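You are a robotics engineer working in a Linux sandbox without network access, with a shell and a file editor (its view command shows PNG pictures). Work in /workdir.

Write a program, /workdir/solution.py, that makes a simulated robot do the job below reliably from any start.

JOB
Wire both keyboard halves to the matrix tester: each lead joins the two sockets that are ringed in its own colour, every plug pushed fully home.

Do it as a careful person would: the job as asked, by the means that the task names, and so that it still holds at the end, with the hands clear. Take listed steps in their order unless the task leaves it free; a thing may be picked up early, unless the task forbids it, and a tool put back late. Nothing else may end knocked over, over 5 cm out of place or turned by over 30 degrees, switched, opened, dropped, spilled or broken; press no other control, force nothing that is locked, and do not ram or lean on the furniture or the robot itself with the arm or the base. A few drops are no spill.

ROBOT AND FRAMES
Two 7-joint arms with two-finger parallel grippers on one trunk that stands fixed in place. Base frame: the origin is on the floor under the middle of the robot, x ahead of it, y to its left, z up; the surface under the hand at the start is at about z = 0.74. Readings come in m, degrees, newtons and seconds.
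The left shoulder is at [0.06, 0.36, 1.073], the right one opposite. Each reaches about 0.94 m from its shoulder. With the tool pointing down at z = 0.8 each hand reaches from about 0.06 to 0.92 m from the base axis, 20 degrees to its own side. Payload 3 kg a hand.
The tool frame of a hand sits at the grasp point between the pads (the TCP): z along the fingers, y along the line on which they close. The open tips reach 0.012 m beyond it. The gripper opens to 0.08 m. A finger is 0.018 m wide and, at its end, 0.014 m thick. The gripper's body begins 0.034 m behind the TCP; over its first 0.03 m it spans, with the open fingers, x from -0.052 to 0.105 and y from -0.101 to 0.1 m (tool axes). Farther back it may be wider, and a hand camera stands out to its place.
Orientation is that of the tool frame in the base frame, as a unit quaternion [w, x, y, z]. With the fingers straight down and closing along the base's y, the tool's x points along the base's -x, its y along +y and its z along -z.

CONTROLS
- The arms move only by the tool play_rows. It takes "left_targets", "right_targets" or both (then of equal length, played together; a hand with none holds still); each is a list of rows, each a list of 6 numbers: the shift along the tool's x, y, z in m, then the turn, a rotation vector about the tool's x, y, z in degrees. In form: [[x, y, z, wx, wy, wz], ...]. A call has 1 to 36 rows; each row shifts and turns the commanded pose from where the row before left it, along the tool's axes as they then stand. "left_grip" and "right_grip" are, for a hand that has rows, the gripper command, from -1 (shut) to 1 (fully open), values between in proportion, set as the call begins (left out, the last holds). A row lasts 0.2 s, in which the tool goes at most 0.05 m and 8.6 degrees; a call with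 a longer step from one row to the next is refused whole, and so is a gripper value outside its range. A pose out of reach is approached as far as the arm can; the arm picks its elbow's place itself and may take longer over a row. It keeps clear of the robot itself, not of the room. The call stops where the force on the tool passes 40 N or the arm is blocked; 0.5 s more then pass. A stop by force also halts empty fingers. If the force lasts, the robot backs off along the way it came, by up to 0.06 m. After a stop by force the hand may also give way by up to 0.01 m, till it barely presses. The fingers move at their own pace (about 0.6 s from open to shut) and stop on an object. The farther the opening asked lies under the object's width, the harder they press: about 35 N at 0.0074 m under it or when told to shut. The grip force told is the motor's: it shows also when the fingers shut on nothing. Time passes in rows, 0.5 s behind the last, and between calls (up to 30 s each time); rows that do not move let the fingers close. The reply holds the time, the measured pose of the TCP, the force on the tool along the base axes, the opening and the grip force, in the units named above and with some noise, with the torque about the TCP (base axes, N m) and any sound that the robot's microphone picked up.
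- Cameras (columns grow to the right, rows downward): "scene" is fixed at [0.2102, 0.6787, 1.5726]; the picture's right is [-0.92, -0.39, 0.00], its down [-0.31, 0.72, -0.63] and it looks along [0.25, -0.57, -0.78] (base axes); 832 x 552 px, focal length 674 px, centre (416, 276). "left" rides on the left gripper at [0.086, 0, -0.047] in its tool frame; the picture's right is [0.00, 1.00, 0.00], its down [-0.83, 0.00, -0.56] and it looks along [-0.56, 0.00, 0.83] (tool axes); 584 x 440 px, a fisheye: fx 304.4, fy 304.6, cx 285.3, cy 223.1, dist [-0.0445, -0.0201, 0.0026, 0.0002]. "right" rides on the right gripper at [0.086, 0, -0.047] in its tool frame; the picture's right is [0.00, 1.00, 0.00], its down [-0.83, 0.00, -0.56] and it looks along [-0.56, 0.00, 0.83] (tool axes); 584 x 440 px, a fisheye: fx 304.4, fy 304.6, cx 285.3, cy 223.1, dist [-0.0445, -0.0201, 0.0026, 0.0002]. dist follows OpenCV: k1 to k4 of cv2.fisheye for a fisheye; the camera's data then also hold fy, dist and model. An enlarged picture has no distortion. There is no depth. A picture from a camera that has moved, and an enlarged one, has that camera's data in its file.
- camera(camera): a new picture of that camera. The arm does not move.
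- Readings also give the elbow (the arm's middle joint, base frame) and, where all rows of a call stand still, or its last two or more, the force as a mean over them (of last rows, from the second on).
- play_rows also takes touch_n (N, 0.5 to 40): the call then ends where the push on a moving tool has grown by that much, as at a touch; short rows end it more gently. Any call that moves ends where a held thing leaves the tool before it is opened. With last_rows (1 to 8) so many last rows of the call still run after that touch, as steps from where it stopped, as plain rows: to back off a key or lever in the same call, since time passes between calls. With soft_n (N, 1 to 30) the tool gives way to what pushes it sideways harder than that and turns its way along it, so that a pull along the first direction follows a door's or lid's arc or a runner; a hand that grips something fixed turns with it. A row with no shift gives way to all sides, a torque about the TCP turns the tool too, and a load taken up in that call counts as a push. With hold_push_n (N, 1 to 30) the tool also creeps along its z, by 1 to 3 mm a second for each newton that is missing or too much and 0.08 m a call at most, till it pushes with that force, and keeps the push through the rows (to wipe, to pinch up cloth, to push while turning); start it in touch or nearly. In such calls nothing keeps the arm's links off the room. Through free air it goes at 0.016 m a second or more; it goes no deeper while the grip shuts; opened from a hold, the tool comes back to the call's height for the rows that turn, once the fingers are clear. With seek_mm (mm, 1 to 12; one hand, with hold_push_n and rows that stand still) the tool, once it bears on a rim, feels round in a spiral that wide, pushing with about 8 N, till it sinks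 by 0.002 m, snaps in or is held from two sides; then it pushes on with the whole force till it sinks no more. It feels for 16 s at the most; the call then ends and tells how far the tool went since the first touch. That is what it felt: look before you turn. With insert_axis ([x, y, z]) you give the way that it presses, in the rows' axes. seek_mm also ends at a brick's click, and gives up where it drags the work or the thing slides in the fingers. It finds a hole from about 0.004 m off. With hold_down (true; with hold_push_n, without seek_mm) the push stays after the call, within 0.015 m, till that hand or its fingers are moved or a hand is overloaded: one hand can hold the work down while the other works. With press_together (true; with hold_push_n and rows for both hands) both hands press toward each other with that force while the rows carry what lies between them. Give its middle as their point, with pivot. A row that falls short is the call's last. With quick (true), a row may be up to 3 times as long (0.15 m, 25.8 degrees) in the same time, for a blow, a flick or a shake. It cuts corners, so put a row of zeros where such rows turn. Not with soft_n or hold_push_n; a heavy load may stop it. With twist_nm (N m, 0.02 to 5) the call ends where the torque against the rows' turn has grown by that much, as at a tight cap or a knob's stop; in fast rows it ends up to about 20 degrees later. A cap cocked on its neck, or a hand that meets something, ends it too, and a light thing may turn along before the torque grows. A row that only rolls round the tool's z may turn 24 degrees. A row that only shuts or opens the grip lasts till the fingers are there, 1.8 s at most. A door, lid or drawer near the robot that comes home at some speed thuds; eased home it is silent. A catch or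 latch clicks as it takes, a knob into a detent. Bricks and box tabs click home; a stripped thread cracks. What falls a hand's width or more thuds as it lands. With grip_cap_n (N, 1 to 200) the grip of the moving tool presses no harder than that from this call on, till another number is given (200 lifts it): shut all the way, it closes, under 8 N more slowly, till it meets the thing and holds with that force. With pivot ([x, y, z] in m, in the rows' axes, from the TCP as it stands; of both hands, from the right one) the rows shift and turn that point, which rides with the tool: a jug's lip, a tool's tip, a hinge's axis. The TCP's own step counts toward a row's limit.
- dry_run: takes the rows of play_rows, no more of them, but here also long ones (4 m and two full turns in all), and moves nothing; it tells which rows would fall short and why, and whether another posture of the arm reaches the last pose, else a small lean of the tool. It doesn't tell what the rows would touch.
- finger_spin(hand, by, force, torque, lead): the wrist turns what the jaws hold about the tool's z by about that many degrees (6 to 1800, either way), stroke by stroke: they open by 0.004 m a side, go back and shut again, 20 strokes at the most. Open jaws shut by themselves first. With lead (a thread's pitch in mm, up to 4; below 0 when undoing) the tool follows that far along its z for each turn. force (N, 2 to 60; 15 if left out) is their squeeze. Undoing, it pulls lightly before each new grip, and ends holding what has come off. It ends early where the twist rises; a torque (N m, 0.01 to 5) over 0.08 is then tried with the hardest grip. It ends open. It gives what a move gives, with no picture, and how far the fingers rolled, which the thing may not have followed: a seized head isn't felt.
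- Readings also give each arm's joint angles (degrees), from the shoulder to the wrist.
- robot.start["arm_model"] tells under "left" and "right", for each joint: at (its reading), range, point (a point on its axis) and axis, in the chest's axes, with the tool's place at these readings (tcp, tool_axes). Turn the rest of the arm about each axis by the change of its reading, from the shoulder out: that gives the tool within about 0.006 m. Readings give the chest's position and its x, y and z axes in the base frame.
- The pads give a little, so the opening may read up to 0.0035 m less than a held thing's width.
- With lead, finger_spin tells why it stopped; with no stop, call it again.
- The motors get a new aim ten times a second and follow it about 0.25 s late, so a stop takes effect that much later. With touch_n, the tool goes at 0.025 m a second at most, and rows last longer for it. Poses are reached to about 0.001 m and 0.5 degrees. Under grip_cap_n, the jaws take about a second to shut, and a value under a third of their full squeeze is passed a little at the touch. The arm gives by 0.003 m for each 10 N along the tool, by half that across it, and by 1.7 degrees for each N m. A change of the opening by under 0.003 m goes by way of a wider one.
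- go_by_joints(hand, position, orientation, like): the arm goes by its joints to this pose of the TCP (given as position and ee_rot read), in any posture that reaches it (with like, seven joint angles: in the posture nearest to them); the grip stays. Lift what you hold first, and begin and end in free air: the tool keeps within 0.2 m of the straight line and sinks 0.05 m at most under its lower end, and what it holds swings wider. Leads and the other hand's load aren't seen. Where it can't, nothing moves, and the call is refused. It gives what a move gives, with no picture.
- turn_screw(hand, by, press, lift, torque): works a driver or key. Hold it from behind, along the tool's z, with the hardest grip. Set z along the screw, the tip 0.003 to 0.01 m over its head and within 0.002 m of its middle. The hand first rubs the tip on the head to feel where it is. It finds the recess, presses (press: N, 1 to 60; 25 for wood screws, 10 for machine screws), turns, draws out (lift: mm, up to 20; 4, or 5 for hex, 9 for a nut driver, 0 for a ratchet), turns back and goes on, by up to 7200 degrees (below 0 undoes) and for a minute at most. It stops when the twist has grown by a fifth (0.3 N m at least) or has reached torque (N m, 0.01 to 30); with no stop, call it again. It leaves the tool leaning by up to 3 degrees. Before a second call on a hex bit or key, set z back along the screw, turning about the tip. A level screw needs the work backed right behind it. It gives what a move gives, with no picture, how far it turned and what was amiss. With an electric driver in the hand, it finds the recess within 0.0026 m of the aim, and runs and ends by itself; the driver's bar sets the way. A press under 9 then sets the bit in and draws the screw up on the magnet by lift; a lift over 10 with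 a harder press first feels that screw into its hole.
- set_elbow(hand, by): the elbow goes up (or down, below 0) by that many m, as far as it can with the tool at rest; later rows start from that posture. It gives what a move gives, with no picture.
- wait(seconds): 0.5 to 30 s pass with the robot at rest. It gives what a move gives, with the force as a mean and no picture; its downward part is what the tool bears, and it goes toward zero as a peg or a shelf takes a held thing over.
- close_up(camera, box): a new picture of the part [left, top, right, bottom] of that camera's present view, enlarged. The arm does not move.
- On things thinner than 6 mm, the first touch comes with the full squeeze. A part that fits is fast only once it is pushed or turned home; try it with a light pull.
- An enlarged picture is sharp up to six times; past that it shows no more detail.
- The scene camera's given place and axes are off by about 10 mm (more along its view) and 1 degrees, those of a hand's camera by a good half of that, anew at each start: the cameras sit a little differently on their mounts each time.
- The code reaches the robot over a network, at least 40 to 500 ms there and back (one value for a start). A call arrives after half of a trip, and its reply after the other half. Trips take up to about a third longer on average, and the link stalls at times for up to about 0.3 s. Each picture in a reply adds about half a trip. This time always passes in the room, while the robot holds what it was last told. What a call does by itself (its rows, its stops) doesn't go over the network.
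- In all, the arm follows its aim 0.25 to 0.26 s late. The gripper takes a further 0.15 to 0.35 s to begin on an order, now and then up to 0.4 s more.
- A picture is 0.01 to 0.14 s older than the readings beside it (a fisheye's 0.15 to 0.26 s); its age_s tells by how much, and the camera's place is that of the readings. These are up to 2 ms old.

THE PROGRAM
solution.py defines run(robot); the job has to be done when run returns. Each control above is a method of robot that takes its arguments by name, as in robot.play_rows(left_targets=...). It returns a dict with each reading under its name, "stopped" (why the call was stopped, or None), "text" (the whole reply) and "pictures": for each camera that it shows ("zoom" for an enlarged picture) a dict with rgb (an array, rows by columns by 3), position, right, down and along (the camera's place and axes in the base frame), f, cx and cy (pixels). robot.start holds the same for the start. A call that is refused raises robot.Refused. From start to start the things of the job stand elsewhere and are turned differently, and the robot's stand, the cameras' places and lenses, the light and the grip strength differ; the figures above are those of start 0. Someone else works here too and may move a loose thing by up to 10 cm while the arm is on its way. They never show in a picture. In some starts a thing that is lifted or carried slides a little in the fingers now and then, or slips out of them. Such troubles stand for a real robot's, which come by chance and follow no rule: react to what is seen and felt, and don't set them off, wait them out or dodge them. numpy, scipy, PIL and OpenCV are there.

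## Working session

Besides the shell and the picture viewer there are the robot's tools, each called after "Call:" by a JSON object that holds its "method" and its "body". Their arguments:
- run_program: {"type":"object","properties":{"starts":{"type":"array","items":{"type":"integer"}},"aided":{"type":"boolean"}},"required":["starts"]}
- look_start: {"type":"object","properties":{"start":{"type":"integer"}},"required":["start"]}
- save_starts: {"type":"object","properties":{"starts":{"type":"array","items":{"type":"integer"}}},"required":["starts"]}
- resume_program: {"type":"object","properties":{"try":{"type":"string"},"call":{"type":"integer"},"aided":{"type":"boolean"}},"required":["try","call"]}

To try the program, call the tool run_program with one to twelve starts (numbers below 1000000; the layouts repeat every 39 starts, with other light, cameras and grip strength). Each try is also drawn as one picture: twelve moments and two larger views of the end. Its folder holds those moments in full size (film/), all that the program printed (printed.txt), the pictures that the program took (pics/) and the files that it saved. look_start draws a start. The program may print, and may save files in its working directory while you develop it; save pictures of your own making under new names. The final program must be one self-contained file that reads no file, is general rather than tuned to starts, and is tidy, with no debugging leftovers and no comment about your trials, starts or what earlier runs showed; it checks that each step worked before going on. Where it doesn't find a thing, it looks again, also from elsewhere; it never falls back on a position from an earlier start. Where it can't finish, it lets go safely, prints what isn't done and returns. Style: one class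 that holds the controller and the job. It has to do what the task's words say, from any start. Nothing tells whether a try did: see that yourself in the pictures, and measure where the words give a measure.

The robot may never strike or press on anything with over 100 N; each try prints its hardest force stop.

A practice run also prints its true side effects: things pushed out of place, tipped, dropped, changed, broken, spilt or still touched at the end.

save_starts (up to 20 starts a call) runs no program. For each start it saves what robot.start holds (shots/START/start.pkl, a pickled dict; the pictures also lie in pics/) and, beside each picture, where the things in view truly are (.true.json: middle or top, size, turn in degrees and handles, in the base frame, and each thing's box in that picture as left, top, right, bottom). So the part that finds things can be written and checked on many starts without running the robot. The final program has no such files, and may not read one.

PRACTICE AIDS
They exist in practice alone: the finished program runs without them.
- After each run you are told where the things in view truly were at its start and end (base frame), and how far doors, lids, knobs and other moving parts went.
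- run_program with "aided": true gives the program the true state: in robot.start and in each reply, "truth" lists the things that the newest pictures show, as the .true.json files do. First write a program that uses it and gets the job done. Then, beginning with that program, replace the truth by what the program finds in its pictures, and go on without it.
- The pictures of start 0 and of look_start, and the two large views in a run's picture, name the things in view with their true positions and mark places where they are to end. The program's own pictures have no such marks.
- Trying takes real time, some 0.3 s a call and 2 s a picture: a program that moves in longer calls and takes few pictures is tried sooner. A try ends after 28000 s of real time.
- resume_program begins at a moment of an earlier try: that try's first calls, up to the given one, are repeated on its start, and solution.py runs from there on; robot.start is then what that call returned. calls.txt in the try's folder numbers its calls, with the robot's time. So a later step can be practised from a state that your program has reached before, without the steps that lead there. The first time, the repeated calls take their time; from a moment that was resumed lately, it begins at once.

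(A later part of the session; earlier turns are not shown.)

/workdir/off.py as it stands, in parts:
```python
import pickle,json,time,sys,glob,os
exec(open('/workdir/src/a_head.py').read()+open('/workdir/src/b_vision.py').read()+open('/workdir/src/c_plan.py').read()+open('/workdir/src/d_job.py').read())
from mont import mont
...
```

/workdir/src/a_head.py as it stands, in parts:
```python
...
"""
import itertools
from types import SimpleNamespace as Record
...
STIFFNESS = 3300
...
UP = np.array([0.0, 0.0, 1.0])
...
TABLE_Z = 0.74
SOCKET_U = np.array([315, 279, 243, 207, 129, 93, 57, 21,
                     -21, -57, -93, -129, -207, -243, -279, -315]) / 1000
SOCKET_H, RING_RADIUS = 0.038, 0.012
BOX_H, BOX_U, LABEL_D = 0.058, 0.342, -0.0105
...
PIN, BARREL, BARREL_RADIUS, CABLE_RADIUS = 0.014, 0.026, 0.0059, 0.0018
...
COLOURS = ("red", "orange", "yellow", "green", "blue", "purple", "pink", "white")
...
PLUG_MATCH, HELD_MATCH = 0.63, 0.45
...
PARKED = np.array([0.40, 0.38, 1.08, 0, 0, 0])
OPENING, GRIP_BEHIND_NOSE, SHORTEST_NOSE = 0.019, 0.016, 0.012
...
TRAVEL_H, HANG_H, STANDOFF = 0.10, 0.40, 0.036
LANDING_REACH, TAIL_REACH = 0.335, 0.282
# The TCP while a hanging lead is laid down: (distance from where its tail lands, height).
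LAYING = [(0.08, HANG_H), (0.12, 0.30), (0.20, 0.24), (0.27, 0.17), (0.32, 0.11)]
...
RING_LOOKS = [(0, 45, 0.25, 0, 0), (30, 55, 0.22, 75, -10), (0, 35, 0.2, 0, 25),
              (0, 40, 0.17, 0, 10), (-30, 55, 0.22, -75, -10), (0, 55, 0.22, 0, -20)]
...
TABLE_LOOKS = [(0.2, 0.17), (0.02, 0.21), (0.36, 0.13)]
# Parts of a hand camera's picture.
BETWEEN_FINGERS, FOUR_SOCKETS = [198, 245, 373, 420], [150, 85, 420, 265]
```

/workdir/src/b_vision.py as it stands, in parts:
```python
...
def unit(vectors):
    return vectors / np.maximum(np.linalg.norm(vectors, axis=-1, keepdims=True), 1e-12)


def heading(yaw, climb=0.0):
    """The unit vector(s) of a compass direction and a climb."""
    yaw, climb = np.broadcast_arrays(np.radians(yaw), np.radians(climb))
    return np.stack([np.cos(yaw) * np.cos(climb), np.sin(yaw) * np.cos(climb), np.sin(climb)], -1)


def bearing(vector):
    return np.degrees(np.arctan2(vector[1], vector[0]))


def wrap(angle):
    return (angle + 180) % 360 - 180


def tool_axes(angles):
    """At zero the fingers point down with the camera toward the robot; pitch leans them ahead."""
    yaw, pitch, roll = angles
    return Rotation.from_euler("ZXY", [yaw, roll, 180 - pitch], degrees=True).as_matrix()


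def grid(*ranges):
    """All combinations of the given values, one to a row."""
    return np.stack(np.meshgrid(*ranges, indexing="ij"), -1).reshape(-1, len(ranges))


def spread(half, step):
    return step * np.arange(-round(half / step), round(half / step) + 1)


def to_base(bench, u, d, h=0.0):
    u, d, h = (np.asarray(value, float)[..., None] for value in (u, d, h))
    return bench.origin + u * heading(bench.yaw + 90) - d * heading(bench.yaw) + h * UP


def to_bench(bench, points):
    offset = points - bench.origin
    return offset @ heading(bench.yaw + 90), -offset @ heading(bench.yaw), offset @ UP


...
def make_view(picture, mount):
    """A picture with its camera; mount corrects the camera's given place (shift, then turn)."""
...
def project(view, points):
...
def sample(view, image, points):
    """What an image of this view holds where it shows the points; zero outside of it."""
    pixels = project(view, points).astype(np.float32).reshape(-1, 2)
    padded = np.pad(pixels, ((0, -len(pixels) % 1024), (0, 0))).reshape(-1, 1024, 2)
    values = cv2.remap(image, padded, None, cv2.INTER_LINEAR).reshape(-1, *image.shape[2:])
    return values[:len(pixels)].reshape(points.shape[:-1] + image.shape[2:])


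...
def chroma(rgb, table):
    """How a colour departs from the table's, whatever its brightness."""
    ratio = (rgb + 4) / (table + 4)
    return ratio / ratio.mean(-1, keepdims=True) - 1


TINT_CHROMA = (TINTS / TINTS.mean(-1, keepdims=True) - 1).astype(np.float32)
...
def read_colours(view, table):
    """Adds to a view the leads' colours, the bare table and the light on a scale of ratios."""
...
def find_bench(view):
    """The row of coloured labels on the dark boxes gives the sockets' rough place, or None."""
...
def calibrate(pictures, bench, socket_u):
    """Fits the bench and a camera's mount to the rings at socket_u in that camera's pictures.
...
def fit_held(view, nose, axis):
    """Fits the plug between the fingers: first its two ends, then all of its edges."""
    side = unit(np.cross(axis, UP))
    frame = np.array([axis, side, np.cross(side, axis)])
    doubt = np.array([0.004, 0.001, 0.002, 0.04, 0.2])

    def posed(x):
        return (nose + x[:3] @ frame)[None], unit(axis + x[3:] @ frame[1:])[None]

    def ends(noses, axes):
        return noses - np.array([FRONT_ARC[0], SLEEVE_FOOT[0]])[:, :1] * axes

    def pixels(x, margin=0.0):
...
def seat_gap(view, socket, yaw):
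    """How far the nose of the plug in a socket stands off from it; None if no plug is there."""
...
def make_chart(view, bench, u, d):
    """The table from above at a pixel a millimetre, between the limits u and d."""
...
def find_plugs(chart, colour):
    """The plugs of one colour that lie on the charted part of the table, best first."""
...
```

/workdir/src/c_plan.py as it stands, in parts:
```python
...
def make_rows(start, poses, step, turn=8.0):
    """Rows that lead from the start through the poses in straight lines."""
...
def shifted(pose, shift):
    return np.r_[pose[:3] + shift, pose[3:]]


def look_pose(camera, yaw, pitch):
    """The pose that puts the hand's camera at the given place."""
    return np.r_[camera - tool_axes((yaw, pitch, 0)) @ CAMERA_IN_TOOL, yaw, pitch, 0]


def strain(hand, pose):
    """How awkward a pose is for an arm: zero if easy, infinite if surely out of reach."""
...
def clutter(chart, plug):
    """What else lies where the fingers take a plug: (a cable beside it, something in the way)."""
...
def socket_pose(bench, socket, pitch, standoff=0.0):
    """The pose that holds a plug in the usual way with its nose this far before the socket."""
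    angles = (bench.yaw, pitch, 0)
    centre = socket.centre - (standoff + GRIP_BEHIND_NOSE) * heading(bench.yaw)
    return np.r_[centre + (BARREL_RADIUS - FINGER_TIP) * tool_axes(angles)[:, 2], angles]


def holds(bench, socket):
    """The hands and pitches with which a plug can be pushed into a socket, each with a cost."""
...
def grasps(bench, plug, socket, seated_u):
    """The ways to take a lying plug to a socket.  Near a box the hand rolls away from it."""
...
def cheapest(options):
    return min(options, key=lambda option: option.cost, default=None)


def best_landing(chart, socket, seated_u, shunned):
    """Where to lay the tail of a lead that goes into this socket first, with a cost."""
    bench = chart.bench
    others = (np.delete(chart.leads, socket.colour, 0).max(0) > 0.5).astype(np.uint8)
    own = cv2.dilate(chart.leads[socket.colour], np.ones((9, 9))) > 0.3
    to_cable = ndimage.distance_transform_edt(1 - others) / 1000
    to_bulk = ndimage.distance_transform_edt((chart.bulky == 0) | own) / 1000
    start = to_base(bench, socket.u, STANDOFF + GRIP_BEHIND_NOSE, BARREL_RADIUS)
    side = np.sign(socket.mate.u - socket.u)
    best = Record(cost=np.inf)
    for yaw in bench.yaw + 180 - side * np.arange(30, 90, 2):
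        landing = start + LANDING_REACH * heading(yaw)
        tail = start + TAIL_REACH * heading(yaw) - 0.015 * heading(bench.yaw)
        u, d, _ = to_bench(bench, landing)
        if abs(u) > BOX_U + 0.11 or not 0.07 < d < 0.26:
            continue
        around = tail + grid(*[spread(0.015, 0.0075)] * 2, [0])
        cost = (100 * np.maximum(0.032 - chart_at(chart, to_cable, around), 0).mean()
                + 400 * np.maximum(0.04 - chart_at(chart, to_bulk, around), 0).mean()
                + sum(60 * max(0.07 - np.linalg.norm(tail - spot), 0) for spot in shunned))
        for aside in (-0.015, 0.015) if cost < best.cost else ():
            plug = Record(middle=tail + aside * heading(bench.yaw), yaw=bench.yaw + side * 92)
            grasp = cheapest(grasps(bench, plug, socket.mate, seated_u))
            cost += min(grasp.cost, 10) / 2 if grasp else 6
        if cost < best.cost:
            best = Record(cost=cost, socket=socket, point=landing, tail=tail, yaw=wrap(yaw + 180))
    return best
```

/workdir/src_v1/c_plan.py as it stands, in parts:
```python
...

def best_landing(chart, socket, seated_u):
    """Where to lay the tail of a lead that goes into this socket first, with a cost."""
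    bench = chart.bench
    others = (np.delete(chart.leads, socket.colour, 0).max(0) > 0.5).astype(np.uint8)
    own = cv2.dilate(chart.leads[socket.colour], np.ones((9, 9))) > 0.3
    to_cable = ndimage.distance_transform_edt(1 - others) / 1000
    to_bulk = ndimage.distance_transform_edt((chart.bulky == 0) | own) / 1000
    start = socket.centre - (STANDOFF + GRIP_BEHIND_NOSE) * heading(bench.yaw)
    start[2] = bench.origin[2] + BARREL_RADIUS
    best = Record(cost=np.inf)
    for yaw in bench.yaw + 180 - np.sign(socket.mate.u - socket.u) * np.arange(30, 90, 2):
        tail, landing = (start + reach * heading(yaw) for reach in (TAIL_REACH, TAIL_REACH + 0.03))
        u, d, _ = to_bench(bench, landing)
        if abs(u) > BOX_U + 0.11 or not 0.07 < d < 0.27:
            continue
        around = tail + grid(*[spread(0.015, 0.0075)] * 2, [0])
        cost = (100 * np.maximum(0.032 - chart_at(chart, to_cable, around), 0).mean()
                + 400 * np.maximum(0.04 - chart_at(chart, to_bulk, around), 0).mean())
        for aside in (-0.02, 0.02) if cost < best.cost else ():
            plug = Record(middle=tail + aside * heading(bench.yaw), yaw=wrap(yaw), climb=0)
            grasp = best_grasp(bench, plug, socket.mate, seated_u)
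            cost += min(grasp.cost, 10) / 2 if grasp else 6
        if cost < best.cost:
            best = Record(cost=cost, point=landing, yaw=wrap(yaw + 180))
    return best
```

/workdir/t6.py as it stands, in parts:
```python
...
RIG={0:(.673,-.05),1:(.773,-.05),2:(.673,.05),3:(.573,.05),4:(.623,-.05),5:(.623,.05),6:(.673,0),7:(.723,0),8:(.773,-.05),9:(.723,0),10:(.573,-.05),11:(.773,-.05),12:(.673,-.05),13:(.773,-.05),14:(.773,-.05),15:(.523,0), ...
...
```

```bash
cd /workdir && python3 - <<'E'
h=open('src/a_head.py').read()
h=h.replace("[150, 85, 420, 265]","[160, 180, 410, 330]")
h=h.replace('''# Parts of a hand camera's picture.''','''# Where the pin is tried, one place after the other: (aside, up) from the socket's middle.
HOLE_SEARCH = [(0, 0), (0, 0), (0, 0.0015), (0, -0.0015), (0.0015, 0), (-0.0015, 0)]
# Parts of a hand camera's picture.''')
open('src/a_head.py','w').write(h)
v=open('src/b_vision.py').read()
v=v.replace("doubt = np.array([0.004, 0.001, 0.002, 0.04, 0.2])","doubt = np.array([0.004, 0.001, 0.003, 0.04, 0.2])")
open('src/b_vision.py','w').write(v)
E
cat > src/d_job.py <<'E'


# ---------------------------------------------------------------------------- the job

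class Setback(Exception):
    """A step did not work out."""


class Wiring:
    """The controller and the job.  One hand works at a time, while the other is parked."""

    def __init__(self, robot):
        self.robot = robot
        self.readings = dict(robot.start)
        self.hand = "right"
        self.aim = np.zeros(6)
        self.aim = self.pose()
        self.holding = self.snapped = False
        self.mount = {hand: np.zeros(6) for hand in SIDE}
        self.table = {}
        self.bench = None
        self.sockets = []
        self.tried = []

    # ------------------------------------------------------------------------ moving and seeing

    def call(self, control, **arguments):
        reply = getattr(self.robot, control)(**arguments)
        self.readings.update(reply)
        self.snapped |= "snap" in reply["text"]
        return reply

    def reading(self, name):
        return self.readings[f"{self.hand}_{name}"]

    def pose(self):
        """The measured pose, with its yaw counted the way the wrist has turned."""
        w, x, y, z = self.reading("ee_rot")
        yaw, roll, lean = Rotation.from_quat([x, y, z, w]).as_euler("ZXY", degrees=True)
        near = self.aim[3:]
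        return np.r_[self.reading("position"), near + wrap([yaw, 180 - lean, roll] - near)]

    def play(self, *poses, step=0.04, still=0, opening=None, **guard):
        """Moves through the poses; tells whether that ended without a stop."""
        rows = make_rows(self.aim, poses, step) + [[0.0] * 6] * still
        if opening is not None:
            guard[self.hand + "_grip"] = opening / 0.04 - 1
        start, self.aim = self.aim, poses[-1]
        for first in range(0, len(rows), 36):
            guard[self.hand + "_targets"] = rows[first:first + 36]
            if self.call("play_rows", **guard)["stopped"]:
                self.aim = (start + poses[-1]) / 2
                self.aim = self.pose()
                return False
        return True

    def move(self, *poses, **options):
        """Moves through free air, and checks that the hand got there with what it holds."""
        free = self.play(*poses, **options)
        if self.holding and self.reading("width") < BARREL_RADIUS:
            raise Setback("the plug has left the fingers")
        miss = np.abs(self.pose() - poses[-1])
        if not free or miss[:3].max() > 0.008 or miss[3:].max() > 4:
            self.aim = self.pose()
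            raise Setback(f"the {self.hand} hand did not get there: {self.readings['stopped']}")

    def steer(self, pose, **options):
        """A short move that also makes up for the arm's present error."""
        return self.play(self.aim + pose - self.pose(), **options)

    def reaches(self, *poses):
        rows = make_rows(self.aim, poses, 0.2, 30)
        return "fall short" not in self.robot.dry_run(**{self.hand + "_targets": rows})["text"]

    def untwist(self):
        """Brings an elbow that has wandered sideways back over the shoulder and the wrist."""
        joints = np.array(self.reading("joint angles"))
        if abs(joints[2]) > 15:
            joints[[0, 2, 4]] = joints[0] + joints[2] * np.cos(np.radians(joints[1])), 0, 0
            with contextlib.suppress(self.robot.Refused):
                self.call("go_by_joints", hand=self.hand, position=self.reading("position"),
                          orientation=self.reading("ee_rot"), like=joints.tolist())
                self.aim = self.pose()

    def at_height(self, pose, height):
        return np.r_[pose[:2], self.bench.origin[2] + height, pose[3:]]

    def over_open_table(self, height):
        """The pose at that height nearest to the present one, away from boxes, edge and wall."""
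        u, d, _ = to_bench(self.bench, self.aim[:3])
        spot = to_base(self.bench, np.clip(u, -0.44, 0.44), np.clip(d, 0.14, 0.21), height)
        return np.r_[spot, self.aim[3:5], 0]

    def park(self):
        self.move(PARKED * [1, SIDE[self.hand], 1, 1, 1, 1])

    def use(self, hand):
        if hand != self.hand:
            self.park()
            self.hand = hand
            self.aim = self.pose()

    def picture(self, box=None):
        if box:
            picture = self.call("close_up", camera=self.hand, box=box)["pictures"]["zoom"]
        else:
            picture = self.call("camera", camera=self.hand)["pictures"][self.hand]
        return {**picture, "rgb": np.asarray(picture["rgb"], np.float32)}

    def view(self, box=None):
        return read_colours(make_view(self.picture(box), self.mount[self.hand]),
                            self.table[self.hand])

    # ------------------------------------------------------------------------ finding the sockets

    def find_sockets(self):
        benches, sockets, seen = [], [], []
        for hand, side in SIDE.items():
            socket_u = SOCKET_U[SOCKET_U * side > 0]
            for x, y in ((0.45, 0.15), (0.6, 0.1), (0.35, 0.2), (0.55, 0.3)):
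                found = self.attempt(self.calibrate_hand, hand, (x, y * side, 1.05), socket_u)
                if found:
                    break
            else:
                raise Setback(f"the {hand} sockets were not found")
            bench, colours = found
            benches.append(bench)
            seen += [chroma(np.median(colour, 0), self.table[hand]) for colour in colours]
            sockets += [Record(hand=hand, u=u, centre=to_base(bench, u, 0, SOCKET_H), seated=False,
                               tails=[]) for u in socket_u]
        unlike = np.linalg.norm(np.array(seen)[:, None] - np.repeat(TINT_CHROMA, 2, 0), axis=-1)
        for socket, column in zip(sockets, linear_sum_assignment(unlike ** 2)[1]):
            socket.colour = column // 2
        for socket, other in itertools.permutations(sockets, 2):
            if socket.colour == other.colour:
                socket.mate = other
        left, right = (to_base(bench, side * BOX_U / 2, 0)
                       for bench, side in zip(benches, SIDE.values()))
        self.bench = Record(origin=(left + right) / 2, yaw=bearing(left - right) - 90)
        self.sockets = sockets

    def calibrate_hand(self, hand, lookout, socket_u):
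        """Finds the boxes from a lookout, then looks at the rings from several sides."""
        self.use(hand)
        self.move(np.r_[lookout, 0, 0, 0], still=1, opening=0.08)
        bench = find_bench(make_view(self.picture(), np.zeros(6)))
        if not bench:
            raise Setback("the boxes are not in view")
        middle = to_base(bench, socket_u.mean(), 0, SOCKET_H)
        pictures = []
        for way, dip, distance, yaw, pitch in RING_LOOKS:
            camera = middle - distance * heading(bench.yaw + way, -dip)
            self.move(look_pose(camera, bench.yaw + yaw, pitch), still=2)
            pictures.append(self.picture())
        bench, self.mount[hand], colours = calibrate(pictures, bench, socket_u)
        if min(map(len, colours)) < 3:
            raise Setback("not all of the rings were seen well")
        view = make_view(pictures[-1], self.mount[hand])
        spots = grid(socket_u.mean() + spread(0.12, 0.004), np.arange(0.03, 0.2, 0.004))
        self.table[hand] = np.median(sample(view, view.rgb, to_base(bench, *spots.T)), 0)
        return bench, colours

    # ------------------------------------------------------------------------ choosing a plug

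    def seated_u(self):
        return np.array([socket.u for socket in self.sockets if socket.seated])

    def survey(self, hand, u, d):
        """Looks down on the table before the boxes."""
        self.use(hand)
        camera = to_base(self.bench, u * SIDE[hand], d, 0.32)
        self.move(look_pose(camera, self.bench.yaw, -20), still=1, opening=0.08)
        self.untwist()
        limits = sorted(SIDE[hand] * (u + np.array([-0.36, 0.38])))
        return make_chart(self.view(), self.bench, limits, (0.004, 0.33))

    def loose_plugs(self, chart, colour):
        """The plugs of a colour on the chart, but for those that are in their sockets."""
        taken = [project(chart.view, socket.centre - BARREL / 2 * heading(self.bench.yaw))
                 for socket in self.sockets if socket.seated and socket.colour == colour]
        return [plug for plug in find_plugs(chart, colour)
                if all(np.linalg.norm(project(chart.view, plug.middle) - pixel) > 20
                       for pixel in taken)]

    def choices(self, chart, sockets):
        """The grasps that would fill one of the sockets.  Leads near the boxes come first."""
        choices = []
        for colour in {socket.colour for socket in sockets}:
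            plugs = self.loose_plugs(chart, colour)
            lane = chart.ds @ chart.leads[colour].sum(1) / (chart.leads[colour].sum() + 1)
            for socket in (socket for socket in sockets if plugs and socket.colour == colour):
                landing = (None if socket.mate.seated
                           else best_landing(chart, socket, self.seated_u()))
                for plug in plugs:
                    grasp = cheapest(grasps(self.bench, plug, socket, self.seated_u()))
                    if grasp:
                        cable, blocked = clutter(chart, plug)
                        tries = sum(np.linalg.norm(plug.middle - spot) < 0.01
                                    for spot in self.tried)
                        grasp.landing, grasp.doubtful = landing, blocked or tries > 1
                        grasp.cost += (40 * lane + 2 * cable + 4 * tries + 30 * grasp.doubtful
                                       + (landing.cost if landing else 0))
                        choices.append(grasp)
        return [grasp for grasp in choices if grasp.cost < np.inf]

    def urgent(self, choices):
        """The choices for leads that other leads, once wired, could bury."""
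        places = [(grasp.plug.colour, *to_bench(self.bench, grasp.plug.middle))
                  for grasp in choices if not grasp.doubtful]
        safe = {colour for colour, u, d, _ in places if abs(u) > BOX_U or d > LOOPS_D}
        return [grasp for grasp in choices if not grasp.doubtful and grasp.plug.colour not in safe]

    # ------------------------------------------------------------------------ picking and carrying

    def pick(self, grasp):
        """Takes a lying plug after a closer look."""
        self.tried.append(grasp.plug.middle)
        self.use(grasp.hand)
        above = self.at_height(grasp.pose, TRAVEL_H)
        if not self.reaches(above, grasp.pose):
            raise Setback("the plug is out of reach")
        self.move(above, still=1, opening=OPENING)
        view = self.view()
        plug = fit_plug(view, grasp.plug.colour, grasp.plug.middle, grasp.plug.yaw, 0.012, 30)
        poses = [other.pose for other in grasps(self.bench, plug, grasp.socket, self.seated_u())
                 if other.hand == self.hand and abs(other.pose[3] - above[3]) < 60]
        if plug.match < PLUG_MATCH or not poses:
            raise Setback("the plug does not lie as it was seen")
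        u, d, _ = to_bench(self.bench, plug.middle)
        chart = make_chart(view, self.bench, (u - 0.04, u + 0.04), (d - 0.04, d + 0.04))
        if clutter(chart, plug)[1] and not grasp.doubtful:
            raise Setback("something is in the fingers' way")
        self.come_down(min(poses, key=lambda pose: abs(pose[4] - above[4])), 0.003)
        self.close_on_plug()

    def come_down(self, pose, beyond):
        """Lowers the open fingers around a plug, slowly at the end and only till they touch."""
        self.move(shifted(pose, 0.016 * UP))
        self.steer(shifted(pose, -beyond * UP), step=0.0015, touch_n=3)
        if self.pose()[2] > pose[2] + 2.5 * CABLE_RADIUS:
            raise Setback("the hand met something on its way down")

    def close_on_plug(self):
        self.play(self.aim, opening=0)
        self.holding = 0.009 < self.reading("width") < 0.0128
        if not self.holding:
            raise Setback(f"the fingers did not close on one plug ({self.reading('width')} m)")

    def open_fingers(self):
        self.holding = False
        self.play(self.aim, opening=OPENING)

    def unplug(self, socket, gap):
        """Draws the plug out of a socket and holds it before that."""
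        hold = cheapest(holds(self.bench, socket))
        self.use(hold.hand)
        pose = socket_pose(self.bench, socket, hold.pitch, gap)
        self.move(self.at_height(pose, TRAVEL_H), opening=OPENING)
        self.come_down(pose, 0)
        try:
            self.close_on_plug()
        finally:
            socket.seated = not self.holding and self.reading("width") > BARREL_RADIUS
        self.move(shifted(self.aim, (gap - STANDOFF) * heading(self.bench.yaw)), step=0.005)

    def carry(self, socket, landing):
        """Brings the held plug before its socket; a free tail is laid down on the way."""
        pitch = self.aim[4]
        before = socket_pose(self.bench, socket, pitch, STANDOFF)
        self.move(shifted(self.aim, 0.012 * UP), step=0.01)
        if landing:
            path = [np.r_[landing.point + reach * heading(landing.yaw)
                          + (height - BARREL_RADIUS) * UP, landing.yaw, pitch, 0]
                    for reach, height in LAYING]
            self.move(self.at_height(self.aim, TRAVEL_H), self.over_open_table(HANG_H), path[0],
                      step=0.025, still=4)
            self.move(*path[1:], self.at_height(before, TRAVEL_H), before, step=0.02)
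        else:
            slack = 0.02 * unit((socket.mate.centre - self.aim[:3]) * [1, 1, 0])
            self.move(self.at_height(shifted(self.aim, slack), TRAVEL_H),
                      self.at_height(before, TRAVEL_H), before, step=0.025)

    # ------------------------------------------------------------------------ plugging in

    def insert(self, socket):
        """Plugs in what the hand holds before a socket, and lifts the hand away."""
        ahead, across = heading(self.bench.yaw + np.array([0, 90]))
        for aside, up in HOLE_SEARCH:
            home, nose = self.home_pose(socket)
            home = shifted(home, aside * across + up * UP)
            if self.enter(home):
                snapped = self.press_home(home)
                if snapped and nose > SHORTEST_NOSE:
                    socket.seated = True
                    self.open_fingers()
                    self.move(self.at_height(self.aim, TRAVEL_H))
                    return
                if nose <= SHORTEST_NOSE and self.way_to(home) < PIN / 2:
                    self.open_fingers()
                    self.steer(shifted(self.pose(), (nose - GRIP_BEHIND_NOSE) * ahead), step=0.005)
                    self.close_on_plug()
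            self.move(shifted(self.aim, (self.way_to(home) - STANDOFF) * ahead), step=0.006)
        raise Setback("the plug does not go in")

    def home_pose(self, socket):
        """Looks at the held plug: the pose that has it home, and how far its nose stands out."""
        ahead, pose = heading(self.bench.yaw), self.pose()
        axes = tool_axes(pose[3:])
        plug = fit_held(self.view(BETWEEN_FINGERS),
                        pose[:3] + 0.007 * axes[:, 2] + GRIP_BEHIND_NOSE * ahead, ahead)
        if plug.match < HELD_MATCH:
            raise Setback("the plug is not seen well between the fingers")
        nose, axis = (plug.nose - pose[:3]) @ axes, plug.axis @ axes
        level = pose[4] - np.degrees(np.arcsin(plug.axis[2]))
        options = []
        for pitch in np.arange(-9, 23):
            angles = (self.bench.yaw, pitch, 0)
            tip = tool_axes(angles) @ (nose + PIN * axis)
            home = np.r_[socket.centre + PIN * ahead - tip, angles]
            options.append(Record(pose=home, cost=abs(pitch - level) + 2 * strain(self.hand, home)))
        best = cheapest(options)
        if best.cost > 12 or abs(best.pose[4] - level) > 7:
            raise Setback("the plug sits askew between the fingers")
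        return best.pose, -nose[0]

    def way_to(self, pose):
        return (pose - self.pose())[:3] @ heading(self.bench.yaw)

    def push(self):
        return -np.dot(self.reading("force"), heading(self.bench.yaw))

    def enter(self, home):
        """Lines the pin up with the hole and eases it in; tells whether it went in."""
        ahead = heading(self.bench.yaw)
        lined_up = shifted(home, -(PIN + 0.003) * ahead)
        for _ in range(4):
            self.steer(lined_up, step=0.008, touch_n=7)
            if np.linalg.norm(np.cross((lined_up - self.pose())[:3], ahead)) < 0.0006:
                break
        free = self.steer(shifted(home, (0.005 - PIN) * ahead), step=0.0015, still=2, touch_n=8)
        return free and self.push() < 7 and self.way_to(home) < PIN - 0.002

    def press_home(self, home):
        """Pushes the plug till it has snapped in and bears on the socket, then eases off."""
        ahead = heading(self.bench.yaw)
        self.snapped = False
        self.play(shifted(self.aim, (self.way_to(home) + 0.005) * ahead), step=0.003, still=2)
        for force in (20, 30):
            if not (self.snapped and self.push() > 12):
                self.play(shifted(self.aim, (force - self.push()) / STIFFNESS * ahead), still=2)
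        bears = self.push() > 12 and self.way_to(home) < 0.003
        self.play(shifted(self.aim, -max(self.push() - 2, 0) / STIFFNESS * ahead), step=0.003)
        return self.snapped and bears

    def let_go(self):
        """Lays down what the hand may hold, and lifts the hand clear."""
        if self.holding and self.reading("width") > BARREL_RADIUS:
            height = max(self.aim[2] - self.bench.origin[2], 0.06)
            for _ in range(2):
                if self.play(self.over_open_table(height), self.over_open_table(0.04), step=0.02):
                    break
                self.untwist()
            self.play(self.at_height(self.aim, 0.015), step=0.002, touch_n=3)
        self.open_fingers()
        self.play(shifted(self.aim, max(TABLE_Z + TRAVEL_H - self.aim[2], 0) * UP))

    # ------------------------------------------------------------------------ the whole

    def attempt(self, step, *arguments):
        """Does a step and gives its result; after a setback it lets go and gives None."""
        try:
            return step(*arguments)
        except (Setback, self.robot.Refused) as setback:
            print("Setback:", setback)
            self.let_go()
            return None

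    def wire_one(self, hand, only_urgent):
        """Goes one plug further on a hand's side; gives False if there is nothing to do."""
        free = [socket for socket in self.sockets if socket.hand == hand and not socket.seated]
        wanted = [socket for socket in free
                  if socket.mate.seated and len(socket.mate.tails) < 3] or free
        begun = next((socket.mate for socket in wanted if socket.mate.seated), None)
        if not free:
            return False
        charts, choices = [], []
        for look in TABLE_LOOKS:
            charts.append(self.survey(hand, *look))
            choices += self.choices(charts[-1], wanted)
            if only_urgent and not begun:
                choices = self.urgent(choices)
                if not choices:
                    return False
            grasp = cheapest(choices)
            if grasp and not grasp.doubtful:
                break
        if begun and (not grasp or grasp.doubtful and len(begun.tails) < 3):
            socket, landing = begun, best_landing(charts[0], begun, self.seated_u())
            self.unplug(socket, 0)
        elif grasp:
            socket, landing = grasp.socket, grasp.landing
            self.pick(grasp)
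        else:
            raise Setback("no plug can be taken")
        self.carry(socket, landing)
        self.insert(socket)
        if landing:
            socket.tails.append(landing.tail)
        return True

    def wire_side(self, hand, only_urgent=False):
        for _ in range(14):
            if self.attempt(self.wire_one, hand, only_urgent) is False:
                return

    def replug(self, socket, gap):
        self.unplug(socket, gap)
        self.insert(socket)

    def inspect(self, hand, u):
        """Looks at four sockets and sees to any plug that is not home; tells if all four were."""
        self.use(hand)
        self.move(look_pose(to_base(self.bench, u, 0.13, 0.17), self.bench.yaw, 0), still=2,
                  opening=0.08)
        view = self.view(FOUR_SOCKETS)
        well = True
        for socket in (socket for socket in self.sockets if abs(socket.u - u) < 0.06):
            gap = seat_gap(view, socket, self.bench.yaw)
            if gap is None or gap > 0.0015:
                well = False
                if socket.seated:
                    self.attempt(self.replug, socket, gap or 0)
            else:
                socket.seated = True
        return well

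    def wire_all(self):
        """Tells whether every plug was seen to be home in the end."""
        self.find_sockets()
        for hand in reversed(SIDE):
            self.wire_side(hand, only_urgent=True)
        for _ in range(4):
            for hand in SIDE:
                self.wire_side(hand)
            if all([self.attempt(self.inspect, hand, SIDE[hand] * u)
                    for hand in reversed(SIDE) for u in (0.261, 0.075)]):
                return True
        return False

    def work(self):
        done = self.attempt(self.wire_all)
        self.attempt(self.park)
        if done:
            print("All eight leads are wired.")
        else:
            wired = {COLOURS[socket.colour] for socket in self.sockets
                     if socket.seated and socket.mate.seated}
            print("The job is not done.  Leads not wired:",
                  ", ".join(colour for colour in COLOURS if colour not in wired)
                  or "none, but not every plug was seen to be home")


def run(robot):
    Wiring(robot).work()
E
python3 - <<'E'
h=open('/workdir/src/a_head.py').read()
h=h.replace("import itertools","import contextlib\nimport itertools").replace("LANDING_REACH, TAIL_REACH = 0.335, 0.282","LANDING_REACH, TAIL_REACH, LOOPS_D = 0.335, 0.282, 0.2")
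open('/workdir/src/a_head.py','w').write(h)
p=open('/workdir/src/c_plan.py').read()
p=p.replace("def best_landing(chart, socket, seated_u, shunned):","def best_landing(chart, socket, seated_u):").replace("for spot in shunned))","for spot in socket.tails))").replace("Record(cost=cost, socket=socket, point","Record(cost=cost, point")
open('/workdir/src/c_plan.py','w').write(p)
E
cat > src/z_dev.py <<'E'


# ---- development logging
import time, pickle, traceback, sys
np.set_printoptions(suppress=True, precision=4, linewidth=200)
_LOG = open("log.txt", "w", buffering=1)
_T0 = time.time()
_N = [0]
_W = [None]
def log(*a):
    print(*a, file=_LOG)
def _short(v):
    if isinstance(v, Record):
        return "{" + " ".join(f"{k}={COLOURS[x] if k == 'colour' and np.isscalar(x) else _short(x)}" for k, x in vars(v).items() if k not in ("mate", "view", "leads", "taken", "bulky", "points", "us", "ds", "rgb", "bare", "bench", "axes", "focal", "dist", "light", "centre", "tails", "seated")) + "}"
    if isinstance(v, (list, tuple)):
        return "[" + ", ".join(_short(x) for x in v[:2]) + ("...]" if len(v) > 2 else "]")
    if isinstance(v, (float, np.floating)):
        return "%.4g" % v
    if isinstance(v, np.ndarray):
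        return "(" + " ".join("%.4f" % x if abs(x) < 2 and k < 3 else "%.1f" % x for k, x in enumerate(v.ravel()[:8])) + ")"
    return str(v)[:60]
_call0 = Wiring.call
def _call(self, control, **arguments):
    reply = _call0(self, control, **arguments)
    _N[0] += 1
    h = self.hand
    if control == "play_rows":
        log("  #%d t=%.0f/%.0f %s %d rows" % (_N[0], reply["time_s"], time.time() - _T0, h[0], len(arguments[h + "_targets"])), _short(self.pose()),
            "err", np.round((self.pose() - self.aim)[:3] * 1e3, 1), "F", reply[h + "_force"], "w", reply[h + "_width"], "j3=%.0f ey=%.2f" % (reply[h + "_joint angles"][2], reply[h + "_elbow"][1]),
            *[f"{k[-4:]}={v:.2g}" for k, v in arguments.items() if "targets" not in k], "STOP " + reply["stopped"][11:100] if reply["stopped"] else "", reply.get("heard") or "")
    else:
        log("  #%d %s" % (_N[0], control), {k: v for k, v in arguments.items() if k in ("camera", "box")})
        if control != "go_by_joints":
            if "truth" in reply and _W[0] is not None:
                log("     truth", [(t["centre"], t.get("tilt")) for t in reply["truth"] if t["name"] == COLOURS[_W[0]] + " plug"])
            _STATE["pics"][_N[0]] = {h: self.pose()}
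    return reply
Wiring.call = _call
_reaches = Wiring.reaches
def _reaches2(self, *poses):
    _N[0] += 1
    r = _reaches(self, *poses)
    if not r: log("  #%d dry" % _N[0], r)
    return r
Wiring.reaches = _reaches2
_STATE = {"pics": {}, "events": [], "seated": {}}
def _trace(owner, name, show=True, result=True):
    f = owner[name] if isinstance(owner, dict) else getattr(owner, name)
    def g(*a, **k):
        args = a if isinstance(owner, dict) else a[1:]
        if name == "pick": _W[0] = args[0].plug.colour
        if name == "unplug": _W[0] = args[0].colour
        if show: log(">", name, *[_short(x) for x in args])
        if name in ("insert", "pick"): _STATE["events"].append((name, _N[0], pickle.loads(pickle.dumps(args))))
        t = time.process_time()
        try:
            r = f(*a, **k)
        except Setback as e:
            if not getattr(e, "told", 0): log("!!", name, e)
            e.told = 1
            raise
        if result and (r is not None or name == "seat_gap"): log("<", name, _short(r), "cpu %.1f" % (time.process_time() - t))
        if not isinstance(owner, dict):
            s = a[0]
            _STATE["seated"][_N[0]] = [(x.seated, list(x.tails)) for x in s.sockets]
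            _STATE.update(mount=s.mount, table=s.table, bench=s.bench, sockets=s.sockets)
            pickle.dump(_STATE, open("state.pkl", "wb"))
        return r
    if isinstance(owner, dict): owner[name] = g
    else: setattr(owner, name, g)
for _n in ("find_sockets", "calibrate_hand", "survey", "pick", "carry", "insert", "let_go", "inspect", "unplug", "park", "fetch"):
    if hasattr(Wiring, _n): _trace(Wiring, _n, True, _n == "inspect")
for _n in ("home_pose", "enter", "press_home", "wire_one"):
    _trace(Wiring, _n, False, _n != "wire_one")
for _n in ("fit_held", "seat_gap"):
    _trace(globals(), _n, False)
_fp, _ch = fit_plug, Wiring.choices
def fit_plug(view, colour, middle, yaw, search, turn):
    r = _fp(view, colour, middle, yaw, search, turn)
    if turn < 180: log("    fit", _short(r))
    return r
def _choices(self, chart, sockets):
    t = time.process_time()
    r = _ch(self, chart, sockets)
    log("    choices cpu %.1f" % (time.process_time() - t), *["%s(%.0f,%.0f)>%.0f:%.1f%s" % (COLOURS[g.plug.colour][:2], *np.array(to_bench(self.bench, g.plug.middle))[:2] * 1e3, g.socket.u * 1e3, g.cost, "?" * int(g.doubtful)) for g in sorted(r, key=lambda g: g.cost)[:7]])
    return r
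Wiring.choices = _choices
_run = run
def run(robot):
    try:
        _run(robot)
    except BaseException:
        log(traceback.format_exc())
        raise
    log("END real %.0f" % (time.time() - _T0))
E
./build.sh && cat > t12.py <<'E'
from off import *
from t6 import RIG
ORD=[1,0,3,2,0,1,2,3,4,5,6,7,5,4,7,6]
def fake(st):
    d=pickle.load(open(f'shots/{st}/start.pkl','rb')); fx,cy=RIG[st]
    w=Wiring(Record(start=d)); w.bench=Record(origin=np.array([fx,cy,0.74]),yaw=0)
    w.sockets=[Record(hand='left' if u>0 else 'right',u=u,centre=to_base(w.bench,u,0,SOCKET_H),seated=False,colour=c,tails=[]) for u,c in zip(SOCKET_U,ORD)]
    for a,b in itertools.permutations(w.sockets,2):
        if a.colour==b.colour: a.mate=b
    return w,d
if __name__=='__main__':
  for st in (6,8,9,11,12,14,15,16,19):
    w,d=fake(st); b=w.bench
    for h in SIDE:
        p=dict(d['pictures'][h]); p['rgb']=p['rgb'].astype(np.float32); v=make_view(p,np.zeros(6))
        P=to_base(b,SIDE[h]*np.linspace(0.02,0.4,40)[None],np.linspace(0.03,0.2,30)[:,None]); c=sample(v,v.rgb,P).reshape(-1,3); T=np.median(c[c.max(1)>20],0)
        read_colours(v,T); ch=make_chart(v,b,sorted((-0.16*SIDE[h],0.58*SIDE[h])),(0.004,0.33))
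        t=time.time(); C=sorted(w.choices(ch,[s for s in w.sockets if s.hand==h]),key=lambda g:g.cost); U={g.plug.colour for g in w.urgent(C)}
        s=''; seen=set()
        for g in C:
            if g.plug.colour in seen: continue
            seen.add(g.plug.colour); u,dd,_=to_bench(b,g.plug.middle); lu,ld,_=to_bench(b,g.landing.tail)
            s+=' | %s%s %.1f %s(%.0f,%.0f) p%.0f r%.0f s%.0f L%.1f(%.0f,%.0f)'%(COLOURS[g.plug.colour][:2],'!'*(g.plug.colour in U),g.cost,g.hand[0],u*100,dd*100,*g.pose[4:],g.socket.u*100,g.landing.cost,lu*100,ld*100)
        print(st,h[0],'%.0fs'%(time.time()-t),s)
E
python3 t12.py
```

```text
1122 solution.py
6 l 2s  | ye! 5.4 l(-1,7) p0 r8 s6 L0.7(34,11) | re 6.4 l(40,18) p0 r0 s28 L0.1(3,21) | or 8.8 l(47,22) p0 r0 s32 L0.5(7,20) | gr 11.6 l(-5,29) p0 r0 s24 L0.0(1,22)
6 r 3s  | bl! 4.7 r(-32,12) p0 r0 s-2 L0.0(-29,16) | wh 5.7 r(-3,15) p0 r0 s-13 L0.0(-38,19) | pu 10.2 r(-31,23) p0 r0 s-6 L0.0(-28,24) | pi 32.8 r(-46,1) p0 r0 s-32 L0.0(-8,22)
8 l 2s  | ye 4.7 l(43,3) p5 r0 s6 L1.3(31,20) | re 5.4 l(37,12) p0 r0 s28 L0.0(1,14) | or 9.2 l(7,25) p0 r0 s9 L0.0(33,22) | gr 9.2 l(39,17) p10 r0 s2 L0.1(27,20)
8 r 2s  | pi 4.1 r(-38,10) p0 r0 s-9 L0.0(-36,15) | bl! 7.1 r(-2,5) p0 r-10 s-2 L0.1(-29,16) | wh 7.7 r(-39,22) p0 r0 s-13 L0.0(-36,22) | pu 10.7 r(-36,30) p0 r0 s-6 L0.0(-32,16)
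9 l 2s  | re 6.2 l(38,15) p0 r0 s28 L0.0(2,18) | ye! 8.7 l(-4,10) p0 r6 s21 L2.0(-5,17) | gr 9.1 l(10,21) p0 r0 s2 L0.8(27,21) | or 9.8 l(4,26) p0 r0 s9 L0.2(32,24)
9 r 2s  | bl 3.8 r(-11,14) p0 r0 s-2 L0.0(-29,15) | wh 8.7 r(-39,21) p0 r0 s-13 L0.0(-38,19) | pu 9.2 r(-14,19) p0 r0 s-6 L0.0(-33,15) | pi 36.8 r(-32,8) p0 r8 s-9 L0.0(-36,14)
11 l 3s  | gr 7.2 l(3,16) p10 r0 s2 L0.0(27,20) | or 9.1 l(6,28) p0 r0 s32 L0.0(9,24) | ye 34.2 l(40,8) p5 r0 s6 L0.0(31,20) | re 36.8 l(32,8) p0 r-8 s13 L0.0(38,20)
11 r 3s  | bl 4.6 r(-14,17) p0 r0 s-2 L0.0(-27,20) | wh 5.2 r(-48,14) p0 r0 s-13 L0.0(-38,19) | pi! 6.4 r(-5,12) p0 r0 s-9 L0.0(-35,19) | pu 9.8 r(-38,26) p0 r0 s-6 L0.0(-28,24)
12 l 2s  | re 4.4 l(40,7) p0 r0 s28 L1.2(-0,10) | ye 5.4 l(37,11) p0 r0 s21 L0.1(-7,13) | gr 8.5 l(4,25) p0 r0 s24 L0.0(2,24) | or 9.0 l(13,27) p0 r0 s9 L0.0(32,24)
12 r 3s  | pi! 4.3 r(-8,6) p0 r-9 s-32 L0.2(-4,13) | bl 4.7 r(-49,5) p0 r0 s-2 L0.5(-28,18) | wh 6.1 r(-4,19) p0 r0 s-13 L0.0(-40,15) | pu 8.5 r(-50,20) p0 r0 s-6 L0.1(-31,19)
14 l 2s  | re 4.5 l(40,15) p0 r0 s28 L0.0(6,24) | gr! 5.7 l(3,15) p0 r0 s24 L1.8(-0,21) | or 8.7 l(13,24) p0 r0 s32 L0.0(9,24) | ye! 15.0 r(-7,4) p0 r12 s6 L1.5(31,19)
14 r 2s  | pi 3.0 r(-6,11) p0 r-3 s-9 L0.0(-37,10) | bl 6.7 r(-6,17) p0 r0 s-2 L0.1(-29,14) | wh 8.8 r(-14,22) p0 r0 s-28 L2.3(-4,22) | pu 10.3 r(-38,25) p0 r0 s-21 L0.0(2,24)
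15 l 2s  | ye 4.1 l(38,11) p0 r0 s6 L0.3(33,13) | re! 6.7 l(0,5) p0 r10 s13 L1.9(39,16)
15 r 2s  | bl 17.3 r(-49,5) p0 r0 s-24 L16.0(-2,24)
16 l 3s  | ye 6.8 l(40,9) p0 r0 s21 L0.5(-3,22) | re! 6.9 l(27,16) p0 r0 s13 L1.7(40,15) | or 8.1 l(3,17) p0 r0 s32 L0.0(7,21) | gr 10.7 l(36,19) p0 r0 s24 L1.5(2,24)
16 r 2s  | pi 5.0 r(-7,13) p0 r0 s-9 L0.0(-33,22) | wh 6.1 r(-15,20) p0 r0 s-13 L0.0(-37,22) | pu 10.6 r(-10,26) p0 r0 s-6 L0.0(-28,24) | bl 37.2 r(3,6) p0 r-9 s-2 L0.1(-25,22)
19 l 2s  | re 5.8 l(9,15) p0 r0 s13 L0.0(38,19) | gr 6.4 l(10,19) p0 r0 s2 L0.5(27,20) | or 9.3 l(2,27) p0 r0 s9 L0.0(32,24) | ye 34.3 l(44,6) p0 r0 s21 L0.5(-7,13)
19 r 2s  | pi! 4.0 r(-33,12) p0 r0 s-32 L0.7(-4,11) | bl 4.2 r(-51,12) p0 r0 s-24 L1.0(4,11) | wh 6.7 r(-36,19) p0 r0 s-13 L0.0(-38,20) | pu 10.3 r(-30,22) p0 r0 s-21 L1.3(4,21)
```

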